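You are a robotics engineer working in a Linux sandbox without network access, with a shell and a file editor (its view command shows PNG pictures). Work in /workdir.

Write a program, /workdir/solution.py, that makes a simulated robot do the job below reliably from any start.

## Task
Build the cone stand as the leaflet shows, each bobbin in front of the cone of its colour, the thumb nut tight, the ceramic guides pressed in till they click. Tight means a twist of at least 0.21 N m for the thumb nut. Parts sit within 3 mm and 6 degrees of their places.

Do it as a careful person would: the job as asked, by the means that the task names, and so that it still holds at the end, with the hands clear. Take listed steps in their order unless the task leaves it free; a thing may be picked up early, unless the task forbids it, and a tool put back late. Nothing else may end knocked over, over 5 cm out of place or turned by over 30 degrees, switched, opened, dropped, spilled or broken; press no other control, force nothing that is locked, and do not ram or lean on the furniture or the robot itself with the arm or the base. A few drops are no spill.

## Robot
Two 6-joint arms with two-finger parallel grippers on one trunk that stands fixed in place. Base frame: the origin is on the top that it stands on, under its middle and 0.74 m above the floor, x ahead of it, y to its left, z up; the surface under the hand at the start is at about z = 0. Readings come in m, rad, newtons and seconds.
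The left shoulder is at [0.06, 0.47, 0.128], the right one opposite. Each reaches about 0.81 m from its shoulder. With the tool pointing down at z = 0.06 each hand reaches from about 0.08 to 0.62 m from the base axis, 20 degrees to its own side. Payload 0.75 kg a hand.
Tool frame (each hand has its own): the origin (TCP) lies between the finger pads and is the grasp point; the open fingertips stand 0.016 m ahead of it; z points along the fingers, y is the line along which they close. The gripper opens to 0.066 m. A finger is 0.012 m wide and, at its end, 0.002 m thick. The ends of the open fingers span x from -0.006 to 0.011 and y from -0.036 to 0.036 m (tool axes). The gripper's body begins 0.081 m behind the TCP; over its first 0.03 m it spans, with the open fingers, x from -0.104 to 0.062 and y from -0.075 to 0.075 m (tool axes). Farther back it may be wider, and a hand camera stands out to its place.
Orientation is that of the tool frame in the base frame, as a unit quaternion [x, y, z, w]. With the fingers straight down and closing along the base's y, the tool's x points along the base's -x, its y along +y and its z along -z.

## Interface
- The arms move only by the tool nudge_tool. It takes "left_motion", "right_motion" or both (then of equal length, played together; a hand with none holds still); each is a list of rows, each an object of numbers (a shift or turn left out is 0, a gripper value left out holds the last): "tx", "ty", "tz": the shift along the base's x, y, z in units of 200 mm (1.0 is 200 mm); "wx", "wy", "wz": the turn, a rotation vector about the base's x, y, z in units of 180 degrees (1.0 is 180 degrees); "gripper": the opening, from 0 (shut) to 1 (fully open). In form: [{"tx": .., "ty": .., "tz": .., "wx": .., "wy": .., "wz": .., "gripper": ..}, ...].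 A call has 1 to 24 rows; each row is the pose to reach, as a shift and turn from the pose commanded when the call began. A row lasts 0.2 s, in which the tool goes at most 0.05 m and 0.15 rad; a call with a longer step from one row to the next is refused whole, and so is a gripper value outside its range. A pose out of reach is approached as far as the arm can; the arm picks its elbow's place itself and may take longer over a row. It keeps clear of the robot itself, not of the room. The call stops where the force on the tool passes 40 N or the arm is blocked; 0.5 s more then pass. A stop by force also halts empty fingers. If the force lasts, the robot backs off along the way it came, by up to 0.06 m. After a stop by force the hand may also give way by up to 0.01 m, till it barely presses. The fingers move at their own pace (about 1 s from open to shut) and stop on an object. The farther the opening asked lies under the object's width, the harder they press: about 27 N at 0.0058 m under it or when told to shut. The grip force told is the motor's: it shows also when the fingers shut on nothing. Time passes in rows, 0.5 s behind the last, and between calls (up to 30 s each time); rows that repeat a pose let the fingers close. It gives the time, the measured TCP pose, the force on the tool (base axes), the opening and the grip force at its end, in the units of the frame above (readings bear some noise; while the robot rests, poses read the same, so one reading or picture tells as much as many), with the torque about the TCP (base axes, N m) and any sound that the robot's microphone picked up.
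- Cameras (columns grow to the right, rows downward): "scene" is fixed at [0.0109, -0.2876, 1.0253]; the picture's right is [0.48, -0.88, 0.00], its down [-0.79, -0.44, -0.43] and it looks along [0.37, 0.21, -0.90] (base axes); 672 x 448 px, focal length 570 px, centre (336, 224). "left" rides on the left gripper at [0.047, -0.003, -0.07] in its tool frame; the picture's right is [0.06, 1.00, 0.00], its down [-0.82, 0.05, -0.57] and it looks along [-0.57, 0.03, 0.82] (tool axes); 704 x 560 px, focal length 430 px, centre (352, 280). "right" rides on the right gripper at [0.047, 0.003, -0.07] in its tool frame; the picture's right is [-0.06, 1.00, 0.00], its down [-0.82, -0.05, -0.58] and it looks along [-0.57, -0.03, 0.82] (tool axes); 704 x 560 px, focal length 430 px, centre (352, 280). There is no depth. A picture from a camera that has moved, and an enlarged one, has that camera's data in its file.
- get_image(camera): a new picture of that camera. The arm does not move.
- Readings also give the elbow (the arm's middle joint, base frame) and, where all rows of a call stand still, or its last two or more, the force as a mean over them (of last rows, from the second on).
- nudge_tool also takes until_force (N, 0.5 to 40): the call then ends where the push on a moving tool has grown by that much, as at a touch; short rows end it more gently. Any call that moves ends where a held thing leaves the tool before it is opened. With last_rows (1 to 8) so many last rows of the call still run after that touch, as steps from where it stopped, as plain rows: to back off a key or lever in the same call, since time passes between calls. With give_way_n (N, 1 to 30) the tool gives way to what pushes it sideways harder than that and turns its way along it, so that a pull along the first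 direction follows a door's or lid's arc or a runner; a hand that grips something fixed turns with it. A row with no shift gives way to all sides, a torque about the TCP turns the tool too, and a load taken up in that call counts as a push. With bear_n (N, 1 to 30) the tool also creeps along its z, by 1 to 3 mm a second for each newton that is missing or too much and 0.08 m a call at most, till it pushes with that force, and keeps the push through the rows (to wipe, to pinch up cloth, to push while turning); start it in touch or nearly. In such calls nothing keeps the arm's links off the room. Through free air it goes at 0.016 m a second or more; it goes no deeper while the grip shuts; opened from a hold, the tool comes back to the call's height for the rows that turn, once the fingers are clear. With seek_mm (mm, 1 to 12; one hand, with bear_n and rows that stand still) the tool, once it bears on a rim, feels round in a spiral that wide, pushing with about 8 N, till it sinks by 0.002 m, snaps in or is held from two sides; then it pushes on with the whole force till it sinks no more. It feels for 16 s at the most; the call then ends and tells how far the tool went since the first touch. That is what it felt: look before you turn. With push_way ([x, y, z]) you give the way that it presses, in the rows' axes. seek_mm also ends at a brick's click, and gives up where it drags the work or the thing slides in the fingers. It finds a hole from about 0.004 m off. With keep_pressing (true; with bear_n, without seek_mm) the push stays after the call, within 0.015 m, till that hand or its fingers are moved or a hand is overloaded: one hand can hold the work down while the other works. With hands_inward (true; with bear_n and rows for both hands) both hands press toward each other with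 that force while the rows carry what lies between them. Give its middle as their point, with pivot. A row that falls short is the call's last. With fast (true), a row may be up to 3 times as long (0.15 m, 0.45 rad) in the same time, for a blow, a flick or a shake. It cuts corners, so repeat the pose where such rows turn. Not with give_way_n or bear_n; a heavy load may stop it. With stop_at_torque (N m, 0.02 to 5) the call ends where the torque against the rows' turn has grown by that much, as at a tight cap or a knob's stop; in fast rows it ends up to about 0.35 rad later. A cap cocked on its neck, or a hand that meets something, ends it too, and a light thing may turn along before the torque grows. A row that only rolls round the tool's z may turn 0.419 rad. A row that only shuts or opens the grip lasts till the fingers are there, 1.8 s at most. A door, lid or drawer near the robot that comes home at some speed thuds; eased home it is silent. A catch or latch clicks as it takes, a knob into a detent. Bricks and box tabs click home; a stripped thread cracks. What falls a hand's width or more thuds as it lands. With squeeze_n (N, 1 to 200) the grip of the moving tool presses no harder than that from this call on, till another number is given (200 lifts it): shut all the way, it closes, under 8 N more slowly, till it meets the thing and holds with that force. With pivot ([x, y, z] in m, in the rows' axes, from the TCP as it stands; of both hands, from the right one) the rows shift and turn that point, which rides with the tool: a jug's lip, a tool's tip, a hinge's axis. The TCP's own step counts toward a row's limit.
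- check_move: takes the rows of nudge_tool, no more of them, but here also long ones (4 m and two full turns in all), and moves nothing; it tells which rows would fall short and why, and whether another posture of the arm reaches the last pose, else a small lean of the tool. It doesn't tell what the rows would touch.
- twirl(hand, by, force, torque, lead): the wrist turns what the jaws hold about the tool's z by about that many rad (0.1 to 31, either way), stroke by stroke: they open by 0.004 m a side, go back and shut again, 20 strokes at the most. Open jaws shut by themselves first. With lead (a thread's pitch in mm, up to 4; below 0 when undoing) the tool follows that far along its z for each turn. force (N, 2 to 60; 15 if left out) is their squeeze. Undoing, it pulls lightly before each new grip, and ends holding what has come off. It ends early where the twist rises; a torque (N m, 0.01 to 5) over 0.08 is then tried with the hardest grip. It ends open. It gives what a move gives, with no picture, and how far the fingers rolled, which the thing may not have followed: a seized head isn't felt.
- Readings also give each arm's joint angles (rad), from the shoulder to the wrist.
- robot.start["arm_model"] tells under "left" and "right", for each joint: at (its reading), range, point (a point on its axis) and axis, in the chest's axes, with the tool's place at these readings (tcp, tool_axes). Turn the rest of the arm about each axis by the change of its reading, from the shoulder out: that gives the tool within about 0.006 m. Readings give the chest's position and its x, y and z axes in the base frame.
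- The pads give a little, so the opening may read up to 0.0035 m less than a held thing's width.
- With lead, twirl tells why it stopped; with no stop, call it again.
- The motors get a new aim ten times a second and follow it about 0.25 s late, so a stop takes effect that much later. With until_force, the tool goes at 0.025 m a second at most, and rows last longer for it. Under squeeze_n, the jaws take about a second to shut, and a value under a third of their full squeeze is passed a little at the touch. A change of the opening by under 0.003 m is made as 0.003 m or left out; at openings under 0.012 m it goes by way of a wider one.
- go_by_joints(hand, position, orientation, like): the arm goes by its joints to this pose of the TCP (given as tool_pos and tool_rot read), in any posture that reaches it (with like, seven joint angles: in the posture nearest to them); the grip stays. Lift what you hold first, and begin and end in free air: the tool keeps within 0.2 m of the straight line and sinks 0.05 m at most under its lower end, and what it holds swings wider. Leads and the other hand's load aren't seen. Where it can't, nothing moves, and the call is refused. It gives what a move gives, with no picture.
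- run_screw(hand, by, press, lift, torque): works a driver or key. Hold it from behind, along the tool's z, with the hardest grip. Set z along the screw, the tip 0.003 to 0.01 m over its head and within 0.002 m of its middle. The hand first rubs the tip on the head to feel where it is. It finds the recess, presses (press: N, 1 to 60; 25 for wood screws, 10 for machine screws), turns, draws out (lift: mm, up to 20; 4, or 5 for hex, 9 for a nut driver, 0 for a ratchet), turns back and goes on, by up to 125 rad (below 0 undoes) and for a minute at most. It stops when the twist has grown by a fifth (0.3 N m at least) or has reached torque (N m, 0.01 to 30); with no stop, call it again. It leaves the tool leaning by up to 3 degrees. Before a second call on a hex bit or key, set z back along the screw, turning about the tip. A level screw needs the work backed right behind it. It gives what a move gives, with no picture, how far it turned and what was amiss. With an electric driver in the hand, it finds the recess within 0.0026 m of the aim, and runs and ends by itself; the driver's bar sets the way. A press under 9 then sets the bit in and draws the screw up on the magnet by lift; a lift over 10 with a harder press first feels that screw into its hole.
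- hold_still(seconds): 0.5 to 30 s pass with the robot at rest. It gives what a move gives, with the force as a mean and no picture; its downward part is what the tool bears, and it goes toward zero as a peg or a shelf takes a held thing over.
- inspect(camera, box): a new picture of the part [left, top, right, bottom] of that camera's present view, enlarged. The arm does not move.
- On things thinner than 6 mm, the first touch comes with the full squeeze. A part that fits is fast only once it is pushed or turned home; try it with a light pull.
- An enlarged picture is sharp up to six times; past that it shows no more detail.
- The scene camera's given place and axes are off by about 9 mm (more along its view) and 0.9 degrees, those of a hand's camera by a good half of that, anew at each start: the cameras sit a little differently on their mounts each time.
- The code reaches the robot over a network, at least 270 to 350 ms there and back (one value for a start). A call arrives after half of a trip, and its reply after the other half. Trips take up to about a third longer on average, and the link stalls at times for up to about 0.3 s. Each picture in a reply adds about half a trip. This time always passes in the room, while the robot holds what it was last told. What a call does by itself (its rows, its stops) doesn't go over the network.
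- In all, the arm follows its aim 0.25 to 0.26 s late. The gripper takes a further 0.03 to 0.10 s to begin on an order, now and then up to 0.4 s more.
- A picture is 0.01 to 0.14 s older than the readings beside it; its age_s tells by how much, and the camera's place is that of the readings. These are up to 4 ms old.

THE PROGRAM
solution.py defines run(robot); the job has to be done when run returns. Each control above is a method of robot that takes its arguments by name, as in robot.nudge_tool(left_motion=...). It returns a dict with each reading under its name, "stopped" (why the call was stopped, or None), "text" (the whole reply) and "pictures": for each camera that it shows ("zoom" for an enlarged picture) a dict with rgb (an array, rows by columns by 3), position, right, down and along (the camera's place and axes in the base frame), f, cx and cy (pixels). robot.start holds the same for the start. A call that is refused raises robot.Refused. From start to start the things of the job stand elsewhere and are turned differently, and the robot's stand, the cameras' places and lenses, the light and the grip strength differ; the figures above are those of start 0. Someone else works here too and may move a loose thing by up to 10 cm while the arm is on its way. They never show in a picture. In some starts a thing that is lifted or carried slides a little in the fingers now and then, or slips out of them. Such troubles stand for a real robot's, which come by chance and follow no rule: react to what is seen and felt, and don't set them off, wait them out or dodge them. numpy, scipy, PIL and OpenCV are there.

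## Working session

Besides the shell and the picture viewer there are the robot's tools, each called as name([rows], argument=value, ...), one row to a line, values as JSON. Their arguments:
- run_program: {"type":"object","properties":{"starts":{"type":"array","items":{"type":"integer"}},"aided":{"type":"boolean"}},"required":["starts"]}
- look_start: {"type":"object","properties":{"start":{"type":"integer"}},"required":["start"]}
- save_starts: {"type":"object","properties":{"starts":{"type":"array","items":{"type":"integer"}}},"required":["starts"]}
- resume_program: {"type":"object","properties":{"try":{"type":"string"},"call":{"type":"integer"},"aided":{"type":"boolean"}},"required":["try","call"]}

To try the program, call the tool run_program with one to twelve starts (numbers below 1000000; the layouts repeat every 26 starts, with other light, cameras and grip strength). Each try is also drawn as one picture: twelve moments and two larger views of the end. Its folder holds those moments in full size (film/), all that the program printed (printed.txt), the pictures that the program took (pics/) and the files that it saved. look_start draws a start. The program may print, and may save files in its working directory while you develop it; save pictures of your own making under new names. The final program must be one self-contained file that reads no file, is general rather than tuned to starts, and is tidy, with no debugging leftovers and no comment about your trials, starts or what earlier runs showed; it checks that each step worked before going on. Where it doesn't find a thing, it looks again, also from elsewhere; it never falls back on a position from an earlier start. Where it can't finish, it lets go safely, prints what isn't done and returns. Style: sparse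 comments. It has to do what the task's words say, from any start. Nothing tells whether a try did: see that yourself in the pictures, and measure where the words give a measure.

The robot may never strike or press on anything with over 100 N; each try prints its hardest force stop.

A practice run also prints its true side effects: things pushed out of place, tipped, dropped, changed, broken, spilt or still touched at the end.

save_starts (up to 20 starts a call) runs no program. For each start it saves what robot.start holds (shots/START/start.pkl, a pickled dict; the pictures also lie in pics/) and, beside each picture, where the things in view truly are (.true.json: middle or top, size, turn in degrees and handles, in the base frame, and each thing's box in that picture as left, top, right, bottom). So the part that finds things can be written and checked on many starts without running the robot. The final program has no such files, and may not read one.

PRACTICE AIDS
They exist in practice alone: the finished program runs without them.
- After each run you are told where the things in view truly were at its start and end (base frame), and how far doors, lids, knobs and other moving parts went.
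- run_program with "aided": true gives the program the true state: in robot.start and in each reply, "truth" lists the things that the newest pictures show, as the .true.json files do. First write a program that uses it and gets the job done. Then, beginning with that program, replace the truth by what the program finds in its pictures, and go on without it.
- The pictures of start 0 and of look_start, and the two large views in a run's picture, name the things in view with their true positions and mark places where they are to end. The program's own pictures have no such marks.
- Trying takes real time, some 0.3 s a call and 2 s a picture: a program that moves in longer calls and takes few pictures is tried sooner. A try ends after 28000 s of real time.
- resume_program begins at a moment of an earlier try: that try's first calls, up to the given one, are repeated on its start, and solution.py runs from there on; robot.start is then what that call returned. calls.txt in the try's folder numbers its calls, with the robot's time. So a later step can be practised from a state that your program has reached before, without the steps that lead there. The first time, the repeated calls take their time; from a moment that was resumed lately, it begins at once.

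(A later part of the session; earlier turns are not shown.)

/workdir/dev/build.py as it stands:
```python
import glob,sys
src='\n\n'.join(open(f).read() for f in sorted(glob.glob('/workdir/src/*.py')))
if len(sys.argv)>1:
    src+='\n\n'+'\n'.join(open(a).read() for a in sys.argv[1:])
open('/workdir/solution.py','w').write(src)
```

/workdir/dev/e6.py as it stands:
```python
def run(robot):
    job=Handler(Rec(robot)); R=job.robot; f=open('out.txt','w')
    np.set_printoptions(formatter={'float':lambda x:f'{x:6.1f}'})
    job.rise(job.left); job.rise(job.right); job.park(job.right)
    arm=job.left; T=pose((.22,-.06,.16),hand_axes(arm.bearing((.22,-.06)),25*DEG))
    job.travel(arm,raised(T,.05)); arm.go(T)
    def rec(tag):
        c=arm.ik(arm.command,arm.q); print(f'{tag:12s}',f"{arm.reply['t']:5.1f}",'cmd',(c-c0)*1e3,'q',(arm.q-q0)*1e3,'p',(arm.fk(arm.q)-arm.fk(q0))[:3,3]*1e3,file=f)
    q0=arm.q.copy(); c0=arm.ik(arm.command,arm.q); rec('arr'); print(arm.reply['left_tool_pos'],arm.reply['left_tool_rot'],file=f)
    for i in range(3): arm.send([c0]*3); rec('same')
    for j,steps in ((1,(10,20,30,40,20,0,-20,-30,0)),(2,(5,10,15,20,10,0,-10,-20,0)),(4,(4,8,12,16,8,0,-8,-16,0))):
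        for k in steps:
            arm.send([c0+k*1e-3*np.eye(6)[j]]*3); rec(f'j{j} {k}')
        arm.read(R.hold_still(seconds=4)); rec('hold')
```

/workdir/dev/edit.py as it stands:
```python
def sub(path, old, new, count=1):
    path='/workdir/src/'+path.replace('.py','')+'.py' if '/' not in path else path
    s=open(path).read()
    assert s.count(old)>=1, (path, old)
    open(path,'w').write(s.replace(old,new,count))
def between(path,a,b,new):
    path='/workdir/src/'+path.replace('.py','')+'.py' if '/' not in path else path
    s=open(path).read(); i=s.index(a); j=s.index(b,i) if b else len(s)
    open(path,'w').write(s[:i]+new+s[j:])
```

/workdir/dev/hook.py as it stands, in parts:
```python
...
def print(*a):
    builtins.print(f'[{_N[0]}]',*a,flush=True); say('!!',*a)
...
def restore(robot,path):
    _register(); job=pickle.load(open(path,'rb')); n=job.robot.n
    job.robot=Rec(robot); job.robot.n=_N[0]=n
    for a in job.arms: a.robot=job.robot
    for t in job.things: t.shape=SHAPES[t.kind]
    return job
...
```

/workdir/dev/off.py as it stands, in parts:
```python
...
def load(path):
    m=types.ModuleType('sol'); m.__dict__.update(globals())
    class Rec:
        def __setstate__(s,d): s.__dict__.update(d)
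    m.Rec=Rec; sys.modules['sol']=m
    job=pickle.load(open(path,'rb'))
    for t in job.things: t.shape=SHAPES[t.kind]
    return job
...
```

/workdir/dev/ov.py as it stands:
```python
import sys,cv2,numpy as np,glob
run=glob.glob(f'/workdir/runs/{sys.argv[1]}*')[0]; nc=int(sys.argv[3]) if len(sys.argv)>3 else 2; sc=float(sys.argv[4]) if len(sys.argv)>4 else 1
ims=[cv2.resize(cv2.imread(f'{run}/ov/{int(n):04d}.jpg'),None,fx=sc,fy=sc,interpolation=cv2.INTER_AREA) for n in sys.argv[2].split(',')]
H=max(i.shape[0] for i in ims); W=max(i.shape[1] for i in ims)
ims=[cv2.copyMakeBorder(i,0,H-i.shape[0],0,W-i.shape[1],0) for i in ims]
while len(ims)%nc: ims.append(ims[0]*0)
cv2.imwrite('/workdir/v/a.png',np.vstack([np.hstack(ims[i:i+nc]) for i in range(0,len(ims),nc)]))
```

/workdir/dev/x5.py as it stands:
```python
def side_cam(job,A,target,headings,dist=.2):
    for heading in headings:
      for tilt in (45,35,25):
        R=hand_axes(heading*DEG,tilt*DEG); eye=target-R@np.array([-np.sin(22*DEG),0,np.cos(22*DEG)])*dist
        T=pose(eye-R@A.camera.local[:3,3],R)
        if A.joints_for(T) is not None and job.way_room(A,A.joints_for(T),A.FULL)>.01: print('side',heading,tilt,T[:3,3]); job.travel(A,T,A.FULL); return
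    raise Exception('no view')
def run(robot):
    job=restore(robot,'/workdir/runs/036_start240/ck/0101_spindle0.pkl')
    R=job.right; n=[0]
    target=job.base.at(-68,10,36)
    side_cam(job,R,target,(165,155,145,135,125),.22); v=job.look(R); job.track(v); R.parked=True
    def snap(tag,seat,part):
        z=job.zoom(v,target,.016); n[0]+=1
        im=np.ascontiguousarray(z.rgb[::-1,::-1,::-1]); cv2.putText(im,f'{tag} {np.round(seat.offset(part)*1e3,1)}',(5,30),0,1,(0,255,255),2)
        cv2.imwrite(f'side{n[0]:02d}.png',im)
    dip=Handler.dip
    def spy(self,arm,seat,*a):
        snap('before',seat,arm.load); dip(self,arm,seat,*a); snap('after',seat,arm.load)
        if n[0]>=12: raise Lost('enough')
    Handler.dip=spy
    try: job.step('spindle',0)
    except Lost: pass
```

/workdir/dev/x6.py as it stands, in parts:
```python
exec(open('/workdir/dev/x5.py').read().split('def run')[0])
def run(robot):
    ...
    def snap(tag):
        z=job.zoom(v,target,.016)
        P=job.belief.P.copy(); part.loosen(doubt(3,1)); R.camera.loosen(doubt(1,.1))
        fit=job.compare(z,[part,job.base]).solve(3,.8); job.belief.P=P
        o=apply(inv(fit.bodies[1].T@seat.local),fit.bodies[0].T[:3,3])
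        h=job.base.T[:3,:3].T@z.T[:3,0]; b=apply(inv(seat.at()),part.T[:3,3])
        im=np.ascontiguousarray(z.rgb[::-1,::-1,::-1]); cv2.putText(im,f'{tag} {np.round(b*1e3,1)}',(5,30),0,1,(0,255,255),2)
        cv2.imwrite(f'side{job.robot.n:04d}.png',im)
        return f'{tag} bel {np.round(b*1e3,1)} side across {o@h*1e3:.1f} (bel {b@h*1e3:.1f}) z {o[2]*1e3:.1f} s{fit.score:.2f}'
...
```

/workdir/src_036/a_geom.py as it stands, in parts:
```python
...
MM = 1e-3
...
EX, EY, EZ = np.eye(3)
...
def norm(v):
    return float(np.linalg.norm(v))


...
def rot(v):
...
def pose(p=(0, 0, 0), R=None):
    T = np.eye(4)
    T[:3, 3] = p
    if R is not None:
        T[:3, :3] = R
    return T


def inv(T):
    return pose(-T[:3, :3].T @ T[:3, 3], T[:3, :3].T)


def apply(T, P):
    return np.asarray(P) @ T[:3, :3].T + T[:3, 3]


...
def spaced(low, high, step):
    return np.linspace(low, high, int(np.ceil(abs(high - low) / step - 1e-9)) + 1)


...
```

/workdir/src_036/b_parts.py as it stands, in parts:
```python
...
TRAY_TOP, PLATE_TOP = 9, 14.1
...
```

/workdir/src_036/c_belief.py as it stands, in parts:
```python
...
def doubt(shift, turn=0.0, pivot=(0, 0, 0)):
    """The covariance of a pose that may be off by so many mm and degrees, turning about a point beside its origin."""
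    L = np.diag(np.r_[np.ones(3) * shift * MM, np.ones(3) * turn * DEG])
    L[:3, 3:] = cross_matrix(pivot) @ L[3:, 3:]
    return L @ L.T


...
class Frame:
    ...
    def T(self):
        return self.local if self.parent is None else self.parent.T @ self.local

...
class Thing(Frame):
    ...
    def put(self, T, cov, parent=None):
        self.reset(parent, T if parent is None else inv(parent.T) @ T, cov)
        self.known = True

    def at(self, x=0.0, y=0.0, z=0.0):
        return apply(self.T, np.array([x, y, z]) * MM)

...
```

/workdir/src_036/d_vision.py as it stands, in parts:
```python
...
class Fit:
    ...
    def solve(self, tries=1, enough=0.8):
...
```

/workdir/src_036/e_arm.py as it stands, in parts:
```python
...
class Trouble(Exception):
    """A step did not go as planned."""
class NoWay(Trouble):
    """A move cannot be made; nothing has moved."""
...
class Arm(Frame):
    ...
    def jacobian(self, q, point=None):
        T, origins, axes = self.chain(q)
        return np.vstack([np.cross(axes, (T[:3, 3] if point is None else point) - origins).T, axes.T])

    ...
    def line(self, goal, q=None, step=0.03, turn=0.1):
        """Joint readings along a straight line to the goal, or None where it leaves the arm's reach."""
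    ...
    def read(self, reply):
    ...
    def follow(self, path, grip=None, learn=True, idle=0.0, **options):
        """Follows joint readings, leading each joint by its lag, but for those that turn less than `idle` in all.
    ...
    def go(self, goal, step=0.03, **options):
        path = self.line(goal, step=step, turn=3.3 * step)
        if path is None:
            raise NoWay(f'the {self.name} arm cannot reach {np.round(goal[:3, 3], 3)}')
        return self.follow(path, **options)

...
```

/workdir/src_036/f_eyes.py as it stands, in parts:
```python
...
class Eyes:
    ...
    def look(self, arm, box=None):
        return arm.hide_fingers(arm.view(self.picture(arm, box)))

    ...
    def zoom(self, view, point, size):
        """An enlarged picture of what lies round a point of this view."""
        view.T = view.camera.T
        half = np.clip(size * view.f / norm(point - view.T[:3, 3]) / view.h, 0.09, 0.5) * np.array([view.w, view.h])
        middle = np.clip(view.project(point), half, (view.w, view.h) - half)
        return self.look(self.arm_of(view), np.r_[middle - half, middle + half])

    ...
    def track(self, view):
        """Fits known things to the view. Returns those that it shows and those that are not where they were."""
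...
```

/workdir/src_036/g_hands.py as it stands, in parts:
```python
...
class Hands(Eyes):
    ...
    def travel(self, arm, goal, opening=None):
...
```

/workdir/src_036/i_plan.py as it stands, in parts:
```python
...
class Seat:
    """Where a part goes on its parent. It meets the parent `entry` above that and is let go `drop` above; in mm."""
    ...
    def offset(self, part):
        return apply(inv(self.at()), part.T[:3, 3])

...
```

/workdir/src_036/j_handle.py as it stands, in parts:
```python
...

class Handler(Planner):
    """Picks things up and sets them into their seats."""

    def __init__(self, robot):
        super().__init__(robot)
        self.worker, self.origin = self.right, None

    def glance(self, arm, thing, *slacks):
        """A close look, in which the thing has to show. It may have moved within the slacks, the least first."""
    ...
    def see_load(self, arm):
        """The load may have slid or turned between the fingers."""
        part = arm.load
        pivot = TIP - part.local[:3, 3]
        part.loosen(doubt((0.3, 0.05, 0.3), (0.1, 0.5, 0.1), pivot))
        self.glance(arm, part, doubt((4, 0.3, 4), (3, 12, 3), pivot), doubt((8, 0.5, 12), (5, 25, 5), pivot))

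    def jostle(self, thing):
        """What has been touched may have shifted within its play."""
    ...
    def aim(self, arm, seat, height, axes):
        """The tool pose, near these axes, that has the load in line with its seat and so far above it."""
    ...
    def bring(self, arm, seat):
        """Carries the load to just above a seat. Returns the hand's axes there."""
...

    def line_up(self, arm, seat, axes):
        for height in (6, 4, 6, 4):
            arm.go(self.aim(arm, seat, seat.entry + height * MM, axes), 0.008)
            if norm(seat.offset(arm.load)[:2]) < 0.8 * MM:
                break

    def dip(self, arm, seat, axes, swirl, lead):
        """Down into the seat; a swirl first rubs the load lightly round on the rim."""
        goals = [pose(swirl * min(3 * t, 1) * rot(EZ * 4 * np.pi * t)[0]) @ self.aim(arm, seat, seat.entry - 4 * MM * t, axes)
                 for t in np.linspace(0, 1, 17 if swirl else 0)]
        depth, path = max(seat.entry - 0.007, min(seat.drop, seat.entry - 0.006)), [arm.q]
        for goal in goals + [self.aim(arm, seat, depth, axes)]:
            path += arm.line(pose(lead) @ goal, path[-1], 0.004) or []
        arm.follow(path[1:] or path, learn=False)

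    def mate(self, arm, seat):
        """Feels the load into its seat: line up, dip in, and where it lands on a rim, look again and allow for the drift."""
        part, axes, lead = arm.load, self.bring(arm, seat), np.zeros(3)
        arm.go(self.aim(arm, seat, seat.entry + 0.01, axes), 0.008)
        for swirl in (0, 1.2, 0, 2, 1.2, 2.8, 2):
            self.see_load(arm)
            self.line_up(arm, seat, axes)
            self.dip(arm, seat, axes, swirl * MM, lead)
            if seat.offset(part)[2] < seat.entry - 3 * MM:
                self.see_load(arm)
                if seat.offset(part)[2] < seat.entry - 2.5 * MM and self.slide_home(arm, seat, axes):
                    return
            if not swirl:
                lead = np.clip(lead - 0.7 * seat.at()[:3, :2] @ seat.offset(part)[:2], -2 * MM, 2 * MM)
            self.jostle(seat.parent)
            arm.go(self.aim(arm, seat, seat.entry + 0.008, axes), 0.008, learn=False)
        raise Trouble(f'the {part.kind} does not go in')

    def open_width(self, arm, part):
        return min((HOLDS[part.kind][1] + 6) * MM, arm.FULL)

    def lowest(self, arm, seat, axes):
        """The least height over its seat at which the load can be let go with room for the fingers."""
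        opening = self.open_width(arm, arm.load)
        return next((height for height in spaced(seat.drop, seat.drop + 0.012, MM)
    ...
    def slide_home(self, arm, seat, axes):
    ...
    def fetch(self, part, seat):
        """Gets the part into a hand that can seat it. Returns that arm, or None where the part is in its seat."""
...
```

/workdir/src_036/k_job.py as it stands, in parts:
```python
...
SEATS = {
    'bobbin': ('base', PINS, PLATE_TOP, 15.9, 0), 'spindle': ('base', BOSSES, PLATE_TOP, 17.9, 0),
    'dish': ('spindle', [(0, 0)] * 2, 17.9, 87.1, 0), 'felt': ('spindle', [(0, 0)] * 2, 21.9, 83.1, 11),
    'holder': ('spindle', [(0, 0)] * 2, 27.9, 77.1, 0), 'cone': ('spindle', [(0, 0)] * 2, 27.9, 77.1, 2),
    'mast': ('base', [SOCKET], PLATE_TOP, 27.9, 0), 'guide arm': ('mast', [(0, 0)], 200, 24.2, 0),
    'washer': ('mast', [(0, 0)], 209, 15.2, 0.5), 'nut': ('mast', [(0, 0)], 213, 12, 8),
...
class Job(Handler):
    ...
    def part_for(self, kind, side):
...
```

```bash
cd /workdir && export OMP_NUM_THREADS=1 && cat > dev/x7.py <<'EOF'
exec(open('/workdir/dev/x5.py').read().split('def run')[0])
def run(robot):
    job=restore(robot,'/workdir/runs/036_start240/ck/0101_spindle0.pkl')
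    R=job.right; L=job.left
    print(robot.start['left_tool_pos'])
    target=job.base.at(-68,10,36)
    seat=Seat(job.base,-68,10,PLATE_TOP,17.9); part=job.part_for('spindle',0); part.put(seat.at(.021),doubt(3,2))
    for heads in ((165,155,145,135,125),(85,75)):
        side_cam(job,R,target,heads,.22); v=job.look(R); job.track(v); R.parked=True
        z=job.zoom(v,target,.016); job.track(z); print(seat.offset(part)*1e3, part.axis)
        cv2.imwrite(f'side{job.robot.n:04d}.png',z.rgb[::-1,::-1,::-1])
    print(robot.hold_still(seconds=.5)['left_tool_pos'])
EOF
python3 dev/build.py dev/hook.py dev/x7.py; awk '/checkpoint spindle0/,/checkpoint spindle1/' runs/036_start240/log.txt | cut -c1-140 | head -24;  python3 dev/ov.py 036_start240 116,118,122,126 2 0.9
```

```text
== checkpoint spindle0 call 101 cpu 37 00:41:47
  [104] track 0.86 z1.4 0.3s base77 left90 spin76 spin77 dish91 dish88 felt86 cone76 cone81
    off [231.7 151.3  -4.8] tilt 0.1
plan spindle left Seat tilt 15 take -58 at [331. 126.  62.] 0.1s
  [106] track 0.78 z2.1 0.3s base68 left91 bobb57 bobb63 spin81 spin75 cone85
      107 go miss [ 0.3 -0.5 -0.7] [-0.1 -0.  -0. ] F [ 4. -5.  2.] 23.5
  [108] track 0.79 z1.5 0.2s base69 left91 bobb59 bobb61 spin82 spin75 cone84
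      109 go miss [0.1 1.3 1. ] [-0.1 -0.1 -0. ] F [-3.  4. -1.] 23.5
      110 go miss [ 0.  -1.4  2.3] [-0.3 -0.  -0.2] F [-4.  5. -1.] 23.5
      111 go miss [ 0.2 -0.8 -0.4] [-0.1 -0.  -0.1] F [-2.  4. -1.] 23.5
      112 go miss [-0.1  0.3 -0.9] [0.2 0.1 0.2] F [ 1. -1. -2.] 23.5
  113 grip 8.7
  [116] track 0.78 z3.9 0.4s base80 righ90 bobb59 bobb77 spin80
      117 go miss [ 0.5  0.5 -6.3] [0.6 0.2 0.1] F [  1. -10.   1.] 8.7
  [118] track 0.77 z1.7 0.3s base79 righ86 bobb60 bobb74 spin80
      119 go miss [-0.6 -0.3 -1.9] [ 0.1 -0.  -0.1] F [ 1. -3. -5.] 8.7
    off [-0.6  0.  22. ] tilt 0.1
    off [-0.4 -3.  17.7] tilt 0.8
    off [-0.4 -3.  17.7] tilt 0.8
      121 go miss [ 0.4 -0.1 -1.2] [ 0.  -0.1  0.1] F [  2. -11.   1.] 8.7
  [122] recheck moved spindle [ 3.11 -0.41 -1.03] [ 0.37  3.05 -0.11] score 0.83
  [122] track 0.79 z1.2 0.3s base80 righ90 bobb64 bobb74 spin82
      123 go miss [-0.2  0.7  0.3] [0.  0.1 0. ] F [  1. -10.   0.] 8.7
    off [-0.1  0.7 24.2] tilt 0.1
```

resume_program(try="036_start240", call=119)

```text
start 240: the program crashed; ended at 234 s after 3 calls; force stops 0; side effects: cs spindle0 is still touched; picture: runs/040_start240/film.png
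truly, at the start (base frame, m): cone stand base middle [0.337, -0.045, 0.021], turned 20.0 degrees; square mast middle [0.449, -0.396, 0.121], turned -90.0 degrees; spindle middle [0.333, 0.124, 0.062], turned 83.0 degrees; cone dish middle [0.353, 0.298, 0.015], turned 83.0 degrees; felt pad middle [0.26, 0.205, 0.02], turned 83.0 degrees; cone holder middle [0.293, 0.371, 0.011], turned -5.0 degrees; brown thread cone middle [0.427, 0.199, 0.05], turned 83.0 degrees; large brown bobbin middle [0.374, -0.411, 0.015], turned 90.0 degrees; spindle middle [0.412, 0.115, 0.062], turned 83.0 degrees; cone dish middle [0.343, 0.209, 0.015], turned 83.0 degrees; felt pad middle [0.251, 0.128, 0.02], turned 83.0 degrees; cone holder middle [0.282, 0.302, 0.027], turned -102.0 degrees; blue thread cone middle [0.438, 0.288, 0.05], turned 83.0 degrees; large blue bobbin middle [0.363, -0.339, 0.015], turned 136.0 degrees; guide arm middle [0.298, -0.326, 0.022], turned -90.0 degrees; thick washer middle [0.443, -0.321, 0.019], turned 90.0 degrees
truly, at the end (base frame, m): cone stand base middle [0.227, -0.08, 0.021], turned 18.0 degrees; square mast middle [0.448, -0.396, 0.121], turned -90.0 degrees; spindle middle [0.158, -0.09, 0.09], turned 61.0 degrees; cone dish middle [0.353, 0.298, 0.015], turned 83.0 degrees; felt pad middle [0.259, 0.206, 0.02], turned 83.0 degrees; cone holder middle [0.293, 0.371, 0.011], turned -5.0 degrees; brown thread cone middle [0.427, 0.199, 0.05], turned 83.0 degrees; large brown bobbin middle [0.217, -0.13, 0.02], turned -176.0 degrees; spindle middle [0.412, 0.115, 0.062], turned 83.0 degrees; cone dish middle [0.342, 0.209, 0.015], turned 83.0 degrees; cone holder middle [0.282, 0.303, 0.027], turned -102.0 degrees; blue thread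 cone middle [0.437, 0.288, 0.05], turned 83.0 degrees; large blue bobbin middle [0.266, -0.115, 0.02], turned -171.0 degrees; guide arm middle [0.298, -0.326, 0.022], turned -90.0 degrees; thick washer middle [0.443, -0.321, 0.019], turned 90.0 degrees; thumb nut middle [0.443, -0.251, 0.018], turned 90.0 degrees
[101] [0.1546, -0.0967, 0.1088]
[101] side 165 45 [ 0.28660146 -0.12260813  0.10900994]
Traceback (most recent call last):
  File "solution.py", line 2669, in run
    side_cam(job,R,target,heads,.22); v=job.look(R); job.track(v); R.parked=True
    ~~~~~~~~^^^^^^^^^^^^^^^^^^^^^^^^
  File "<string>", line 6, in side_cam
  File "solution.py", line 1395, in travel
    raise Trouble(f'the {arm.name} hand did not get where it was sent')
sol.Trouble: the right hand did not get where it was sent
```

View /workdir/v/a.png

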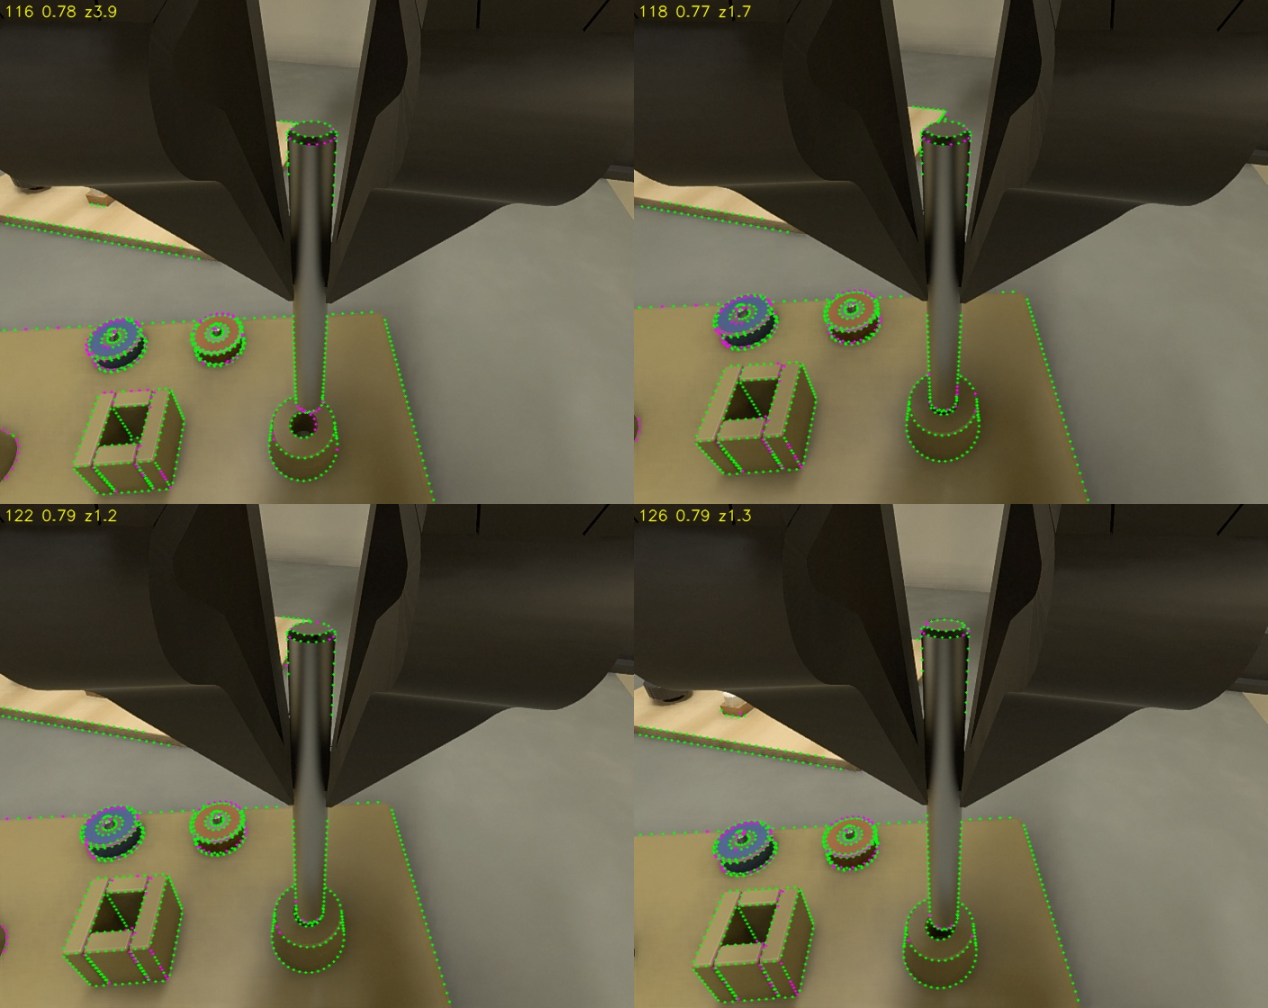

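```bash
cd /workdir && export OMP_NUM_THREADS=1 && cat > dev/x6.py <<'EOF'
def run(robot):
    job=restore(robot,'/workdir/runs/036_start240/ck/0101_spindle0.pkl')
    L=job.left
    seat=Seat(job.base,-68,10,PLATE_TOP,17.9); part=job.part_for('spindle',0)
    job.fetch(part,seat)
    rng=np.random.default_rng(0); off=lambda:np.round(apply(inv(seat.at()),part.T[:3,3])*1e3,1)
    for k in range(24):
        axes=job.bring(L,seat); L.go(job.aim(L,seat,seat.entry+.01,axes),.008); job.see_load(L)
        job.line_up(L,seat,axes); a=off(); b=''
        if k%2: L.read(job.robot.hold_still(seconds=2)); b=off()
        job.dip(L,seat,axes,0,np.zeros(3)); print('IN ' if off()[2]<15 else 'rim',a,b,off())
        L.go(job.aim(L,seat,seat.entry+.02,axes),.008,learn=False)
        L.go(pose((rng.uniform(0,.15),rng.uniform(0.1,.2),.04))@L.tool)
EOF
python3 dev/build.py dev/hook.py dev/x6.py
```

```text
(no output)
```

resume_program(try="036_start240", call=101)

```text
start 240: the program ran to its end; ended at 629 s after 244 calls; force stops 0; side effects: cs spindle0 is still touched; picture: runs/041_start240/film.png
truly, at the start (base frame, m): cone stand base middle [0.337, -0.045, 0.021], turned 20.0 degrees; square mast middle [0.449, -0.396, 0.121], turned -90.0 degrees; spindle middle [0.333, 0.124, 0.062], turned 83.0 degrees; cone dish middle [0.353, 0.298, 0.015], turned 83.0 degrees; felt pad middle [0.26, 0.205, 0.02], turned 83.0 degrees; cone holder middle [0.293, 0.371, 0.011], turned -5.0 degrees; brown thread cone middle [0.427, 0.199, 0.05], turned 83.0 degrees; large brown bobbin middle [0.374, -0.411, 0.015], turned 90.0 degrees; spindle middle [0.412, 0.115, 0.062], turned 83.0 degrees; cone dish middle [0.343, 0.209, 0.015], turned 83.0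 degrees; felt pad middle [0.251, 0.128, 0.02], turned 83.0 degrees; cone holder middle [0.282, 0.302, 0.027], turned -102.0 degrees; blue thread cone middle [0.438, 0.288, 0.05], turned 83.0 degrees; large blue bobbin middle [0.363, -0.339, 0.015], turned 136.0 degrees; guide arm middle [0.298, -0.326, 0.022], turned -90.0 degrees; thick washer middle [0.443, -0.321, 0.019], turned 90.0 degrees
truly, at the end (base frame, m): cone stand base middle [0.227, -0.08, 0.021], turned 18.0 degrees; square mast middle [0.448, -0.396, 0.121], turned -90.0 degrees; spindle middle [0.195, 0.071, 0.144], turned 59.0 degrees; cone dish middle [0.353, 0.298, 0.015], turned 83.0 degrees; felt pad middle [0.26, 0.205, 0.02], turned 83.0 degrees; brown thread cone middle [0.427, 0.199, 0.05], turned 83.0 degrees; large brown bobbin middle [0.217, -0.13, 0.02], turned -176.0 degrees; spindle middle [0.412, 0.115, 0.062], turned 83.0 degrees; cone dish middle [0.343, 0.209, 0.015], turned 83.0 degrees; felt pad middle [0.251, 0.128, 0.02], turned 83.0 degrees; blue thread cone middle [0.438, 0.288, 0.05], turned 83.0 degrees; large blue bobbin middle [0.266, -0.115, 0.02], turned -171.0 degrees; guide arm middle [0.298, -0.326, 0.022], turned -90.0 degrees; thick washer middle [0.443, -0.321, 0.019], turned 90.0 degrees; thumb nut middle [0.443, -0.251, 0.018], turned 90.0 degrees; spindle parts board middle [0.343, 0.214, 0.016], turned -97.0 degrees
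[123] IN  [ 0.9 -0.1 20.3]  [ 0.5 -0.7 13.7]
[132] IN  [-0.   0.7 23.8] [-0.1  0.5 23.7] [ 0.7 -0.9 10.5]
[141] IN  [ 0.2  0.1 21.1]  [ 0.5 -0.5 12. ]
[150] IN  [-0.4  0.1 24.1] [-0.3 -0.4 24. ] [ 0.2 -2.  10.2]
[159] IN  [-0.6 -0.  18. ]  [ 0.3 -0.5 11.3]
[168] rim [-0.   0.7 21.8] [-0.1  0.5 22. ] [-0.  -3.3 16.6]
[176] IN  [-0.1 -0.2 20.3]  [ 0.4 -0.5 14. ]
[185] IN  [ 0.4 -0.4 24. ] [ 0.4 -0.4 23.8] [ 0.7 -0.5 11.7]
[194] rim [ 0.1  0.6 21.1]  [ 0.1 -3.1 17.5]
[203] IN  [ 0.8  0.1 21.8] [ 0.8  0.3 22.1] [ 0.5 -0.4 12.8]
[213] rim [-0.2 -0.1 21.1]  [-0.2 -3.9 17. ]
[222] rim [ 0.2  0.2 20.4] [ 0.2  0.6 20.6] [-0.4 -3.4 17.6]
[232] IN  [-0.3  0.3 22.7]  [ 0.2  0.1 11.4]
[244] IN  [-0.3 -0.6 21.4] [-0.2 -0.2 21.2] [ 0.6  0.  11.6]
[252] IN  [ 0.6 -0.1 22.2]  [ 0.2 -0.6 11.7]
[264] IN  [ 0.3 -0.6 22.2] [ 0.3 -0.4 22. ] [ 0.4  0.1 10.6]
[273] IN  [-0.4  0.4 20.1]  [ 0.2 -0.7 10.3]
[285] IN  [ 0.2  0.2 22.2] [ 0.2  0.2 21.9] [ 0.2 -0.8 10.9]
[294] rim [-0.6 -0.4 20.9]  [-0.7 -3.7 17.6]
[304] IN  [ 0.5 -0.  21.7] [ 0.6 -0.1 22.2] [ 0.4 -0.5 12.2]
[313] IN  [-0.1 -0.5 23.2]  [ 0.7  0.4 11. ]
[325] rim [ 0.3 -0.8 23.1] [ 0.2 -1.  23.3] [ 0.2 -3.3 15.5]
[334] IN  [ 0.1 -0.5 20.8]  [ 0.7 -0.6 12.3]
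[343] rim [ 0.5  0.3 21.9] [ 0.4 -0.2 22.2] [-0.2 -3.8 17. ]
```

```bash
cd /workdir && export OMP_NUM_THREADS=1 && cat > /tmp/e2.py <<'EOF'
exec(open('/workdir/dev/edit.py').read())
between('j_handle', "    def line_up(self, arm, seat, axes):", "    def open_width(self, arm, part):", '''    def line_up(self, arm, seat, axes):
        """Joints that move together lag unevenly, so a dip is made by the shoulder alone. This puts the load on that arc."""
        for height in (6, 4, 6, 4):
            path, mouth = arm.line(self.aim(arm, seat, seat.entry, axes)), seat.at(seat.entry)[:3, 3]
            if path is None:
                raise NoWay(f'the {arm.name} arm cannot reach the seat of the {arm.load.kind}')
            arc = arm.jacobian(path[-1] + arm.offset, mouth)[:3, 1]
            arm.follow([path[-1] + SHOULDER * height * MM / arc[2]])
            miss = arm.load.T[:3, 3] - mouth
            if norm(miss - arc * miss[2] / arc[2]) < 0.7 * MM:
                break

    def dip(self, arm, seat, swirl):
        """Down into the seat; a swirl first rubs the load lightly round on the rim."""
        J, start = arm.jacobian(arm.q + arm.offset, arm.load.T[:3, 3])[:3, :3], seat.offset(arm.load)[2]
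        turns = np.linspace(0, 1, 17 if swirl else 0)
        steps = [(seat.entry - 4 * MM * t, swirl * min(3 * t, 1) * rot(EZ * 4 * np.pi * t)[0]) for t in turns]
        depth = max(seat.entry - 0.007, min(seat.drop, seat.entry - 0.006))
        steps += [(height, np.zeros(3)) for height in spaced(steps[-1][0] if steps else start, depth, 0.004)[1:]]
        arm.follow([arm.q + SHOULDER * (height - start) / J[2, 1] + np.pad(np.linalg.solve(J, aside), (0, 3))
                    for height, aside in steps], learn=False)

    def mate(self, arm, seat):
        """Feels the load into its seat: line up, dip in, and where it lands on a rim, look again."""
        part, axes = arm.load, self.bring(arm, seat)
        arm.go(self.aim(arm, seat, seat.entry + 0.01, axes), 0.008)
        for swirl in (0, 0, 1.2, 0, 2, 1.2, 2.8, 2):
            self.see_load(arm)
            self.line_up(arm, seat, axes)
            self.dip(arm, seat, swirl * MM)
            if seat.offset(part)[2] < seat.entry - 3 * MM:
                self.see_load(arm)
                if seat.offset(part)[2] < seat.entry - 2.5 * MM and self.slide_home(arm, seat, axes):
                    return
            self.jostle(seat.parent)
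            arm.go(self.aim(arm, seat, seat.entry + 0.008, axes), 0.008, learn=False)
        raise Trouble(f'the {part.kind} does not go in')

''')
sub('j_handle', "class Handler(Planner):", "SHOULDER = np.eye(6)[1]\n\n\nclass Handler(Planner):")
EOF
python3 /tmp/e2.py; grep -n "def spaced" -A4 src/a_geom.py; cat > dev/x6.py <<'EOF'
def loop(robot,ck,kind,side,n=24):
    job=restore(robot,ck)
    parent, places, z, entry, drop = SEATS[kind]
    seat = Seat(job.placed[parent, side if parent == 'spindle' else 0], *places[side], z, entry, drop); part=job.part_for(kind,side)
    L=job.fetch(part,seat); s=np.sign(L.shoulder[1])
    rng=np.random.default_rng(0); off=lambda:np.round(apply(inv(seat.at()),part.T[:3,3])*1e3,1)
    for k in range(n):
        axes=job.bring(L,seat); L.go(job.aim(L,seat,seat.entry+.01,axes),.008); job.see_load(L); c=job.robot.n
        job.line_up(L,seat,axes); a=off(); c=job.robot.n-c
        job.dip(L,seat,0); print('IN ' if off()[2]<entry-3 else 'rim',c,a,off())
        L.go(job.aim(L,seat,seat.entry+.02,axes),.008,learn=False)
        job.travel(L,pose((rng.uniform(0,.1),s*rng.uniform(0.1,.2),.04))@L.tool)
EOF
cat > dev/x7.py <<'EOF'
exec(open('/workdir/dev/x6.py').read())
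def run(robot): loop(robot,'/workdir/runs/036_start240/ck/0101_spindle0.pkl','spindle',0)
EOF
python3 dev/build.py dev/hook.py dev/x7.py
```

```text
97:def spaced(low, high, step):
98-    return np.linspace(low, high, int(np.ceil(abs(high - low) / step - 1e-9)) + 1)
99-
100-
101-# ---------------------------------------------------------------- solids
```

resume_program(try="036_start240", call=101)

```text
start 240: the program crashed; ended at 468 s after 158 calls; force stops 0; side effects: cs spindle0 is still touched; picture: runs/042_start240/film.png
truly, at the start (base frame, m): cone stand base middle [0.337, -0.045, 0.021], turned 20.0 degrees; square mast middle [0.449, -0.396, 0.121], turned -90.0 degrees; spindle middle [0.333, 0.124, 0.062], turned 83.0 degrees; cone dish middle [0.353, 0.298, 0.015], turned 83.0 degrees; felt pad middle [0.26, 0.205, 0.02], turned 83.0 degrees; cone holder middle [0.293, 0.371, 0.011], turned -5.0 degrees; brown thread cone middle [0.427, 0.199, 0.05], turned 83.0 degrees; large brown bobbin middle [0.374, -0.411, 0.015], turned 90.0 degrees; spindle middle [0.412, 0.115, 0.062], turned 83.0 degrees; cone dish middle [0.343, 0.209, 0.015], turned 83.0 degrees; felt pad middle [0.251, 0.128, 0.02], turned 83.0 degrees; cone holder middle [0.282, 0.302, 0.027], turned -102.0 degrees; blue thread cone middle [0.438, 0.288, 0.05], turned 83.0 degrees; large blue bobbin middle [0.363, -0.339, 0.015], turned 136.0 degrees; guide arm middle [0.298, -0.326, 0.022], turned -90.0 degrees; thick washer middle [0.443, -0.321, 0.019], turned 90.0 degrees
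truly, at the end (base frame, m): cone stand base middle [0.227, -0.08, 0.021], turned 18.0 degrees; square mast middle [0.448, -0.396, 0.121], turned -90.0 degrees; spindle middle [0.159, -0.091, 0.078], turned 51.0 degrees; cone dish middle [0.353, 0.298, 0.015], turned 83.0 degrees; cone holder middle [0.293, 0.371, 0.011], turned -5.0 degrees; brown thread cone middle [0.427, 0.199, 0.05], turned 83.0 degrees; large brown bobbin middle [0.217, -0.13, 0.02], turned -176.0 degrees; spindle middle [0.412, 0.115, 0.062], turned 83.0 degrees; cone dish middle [0.343, 0.209, 0.015], turned 83.0 degrees; cone holder middle [0.282, 0.302, 0.027], turned -102.0 degrees; blue thread cone middle [0.438, 0.288, 0.05], turned 83.0 degrees; large blue bobbin middle [0.266, -0.115, 0.02], turned -171.0 degrees; guide arm middle [0.298, -0.326, 0.022], turned -90.0 degrees; thick washer middle [0.443, -0.321, 0.019], turned 90.0 degrees; thumb nut middle [0.443, -0.251, 0.018], turned 90.0 degrees; mast parts board middle [0.368, -0.326, 0.02], turned -90.0 degrees
[121] IN  4 [-0.7 -1.1 26.2] [ 0.8  0.5 10.5]
[129] IN  1 [-0.5 -0.6 22.8] [ 0.3  0.5 12.3]
[138] IN  2 [-0.1 -0.3 21.9] [ 0.4  0.8 14.7]
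[147] IN  2 [-0.2 -1.  22.5] [0.7 0.5 9.7]
[157] IN  3 [-0.3 -0.9 21.6] [ 0.9 -0.1 10.8]
[167] IN  3 [-0.3 -1.7 24.2] [0.7 0.3 9.4]
[175] IN  1 [-0.2 -1.5 25.2] [0.6 0.3 7.6]
[183] IN  1 [-0.2 -1.  22.4] [0.5 0.2 9. ]
[194] IN  4 [ 0.5 -1.6 23.9] [ 0.5 -0.  11.3]
[203] IN  2 [ 0.1 -1.2 20.9] [ 0.7 -0.1 12.4]
[214] rim 4 [-0.2  0.2 22.6] [ 0.2 -0.4 16. ]
[224] rim 3 [-0.6 -1.  23.5] [ 0.2 -0.4 15.3]
[232] IN  1 [-0.5 -0.8 22.1] [ 0.4 -0.3 12.8]
[240] rim 1 [ 0.  -0.5 18.4] [ 0.5 -0.5 16.2]
[248] IN  1 [ 0.  -0.9 24.5] [ 0.5 -0.1 13.7]
[259] IN  4 [ 0.3 -0.4 23.5] [ 0.5  0.5 11. ]
Traceback (most recent call last):
  File "solution.py", line 2670, in run
    def run(robot): loop(robot,'/workdir/runs/036_start240/ck/0101_spindle0.pkl','spindle',0)
                    ~~~~^^^^^^^^^^^^^^^^^^^^^^^^^^^^^^^^^^^^^^^^^^^^^^^^^^^^^^^^^^^^^^^^^^^^^
  File "<string>", line 11, in loop
  File "solution.py", line 2561, in <lambda>
    old=getattr(cls,name); setattr(cls,name,lambda self,*a,**k:f(old,self,*a,**k))
                                                               ~^^^^^^^^^^^^^^^^^
  File "solution.py", line 2623, in _
    s=old(self,goal,*a,**k); d=gap(self.tool,goal)
  File "solution.py", line 1102, in go
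    raise NoWay(f'the {self.name} arm cannot reach {np.round(goal[:3, 3], 3)}')
sol.NoWay: the left arm cannot reach [ 0.158 -0.092  0.134]
```

```bash
cd /workdir; wc -l src/*; ls dev; ls runs | tail -20
```

```text
      0 src/__pycache__
    288 src/a_geom.py
    134 src/b_parts.py
    105 src/c_belief.py
    293 src/d_vision.py
    282 src/e_arm.py
    149 src/f_eyes.py
    167 src/g_hands.py
    269 src/h_find.py
    180 src/i_plan.py
    291 src/j_handle.py
    348 src/k_job.py
   2506 total
__pycache__
build.py
data.py
dims.py
dips.py
e1.py
e10.py
e11.py
e12.py
e13.py
e2.py
e3.py
e4.py
e5.py
e6.py
e7.py
e8.py
e9.py
edit.py
fk.py
geo0.py
hook.py
lay.py
mont.py
noise.py
off.py
ov.py
plot.py
refit.py
sim.py
skew.py
t1.py
t10.py
t11.py
t12.py
t13.py
t14.py
t15.py
t16.py
t17.py
t18.py
t19.py
t2.py
t26.py
t27.py
t28.py
t29.py
t3.py
t30.py
t31.py
t32.py
t4.py
t5.py
t6.py
t7.py
t8.py
t8b.py
t9.py
vis.py
wide.py
x1.py
x2.py
x3.py
x4.py
x5.py
x6.py
x7.py
xl.py
zall.py
zm.py
035_start228
035_start232
036_start235
036_start236
036_start239
036_start240
036_start241
036_start246
036_start249
036_start250
036_start251
036_start252
036_start255
036_start256
037_start249
038_start240
039_start240
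040_start240
041_start240
042_start240wc: src/__pycache__: Is a directory
```

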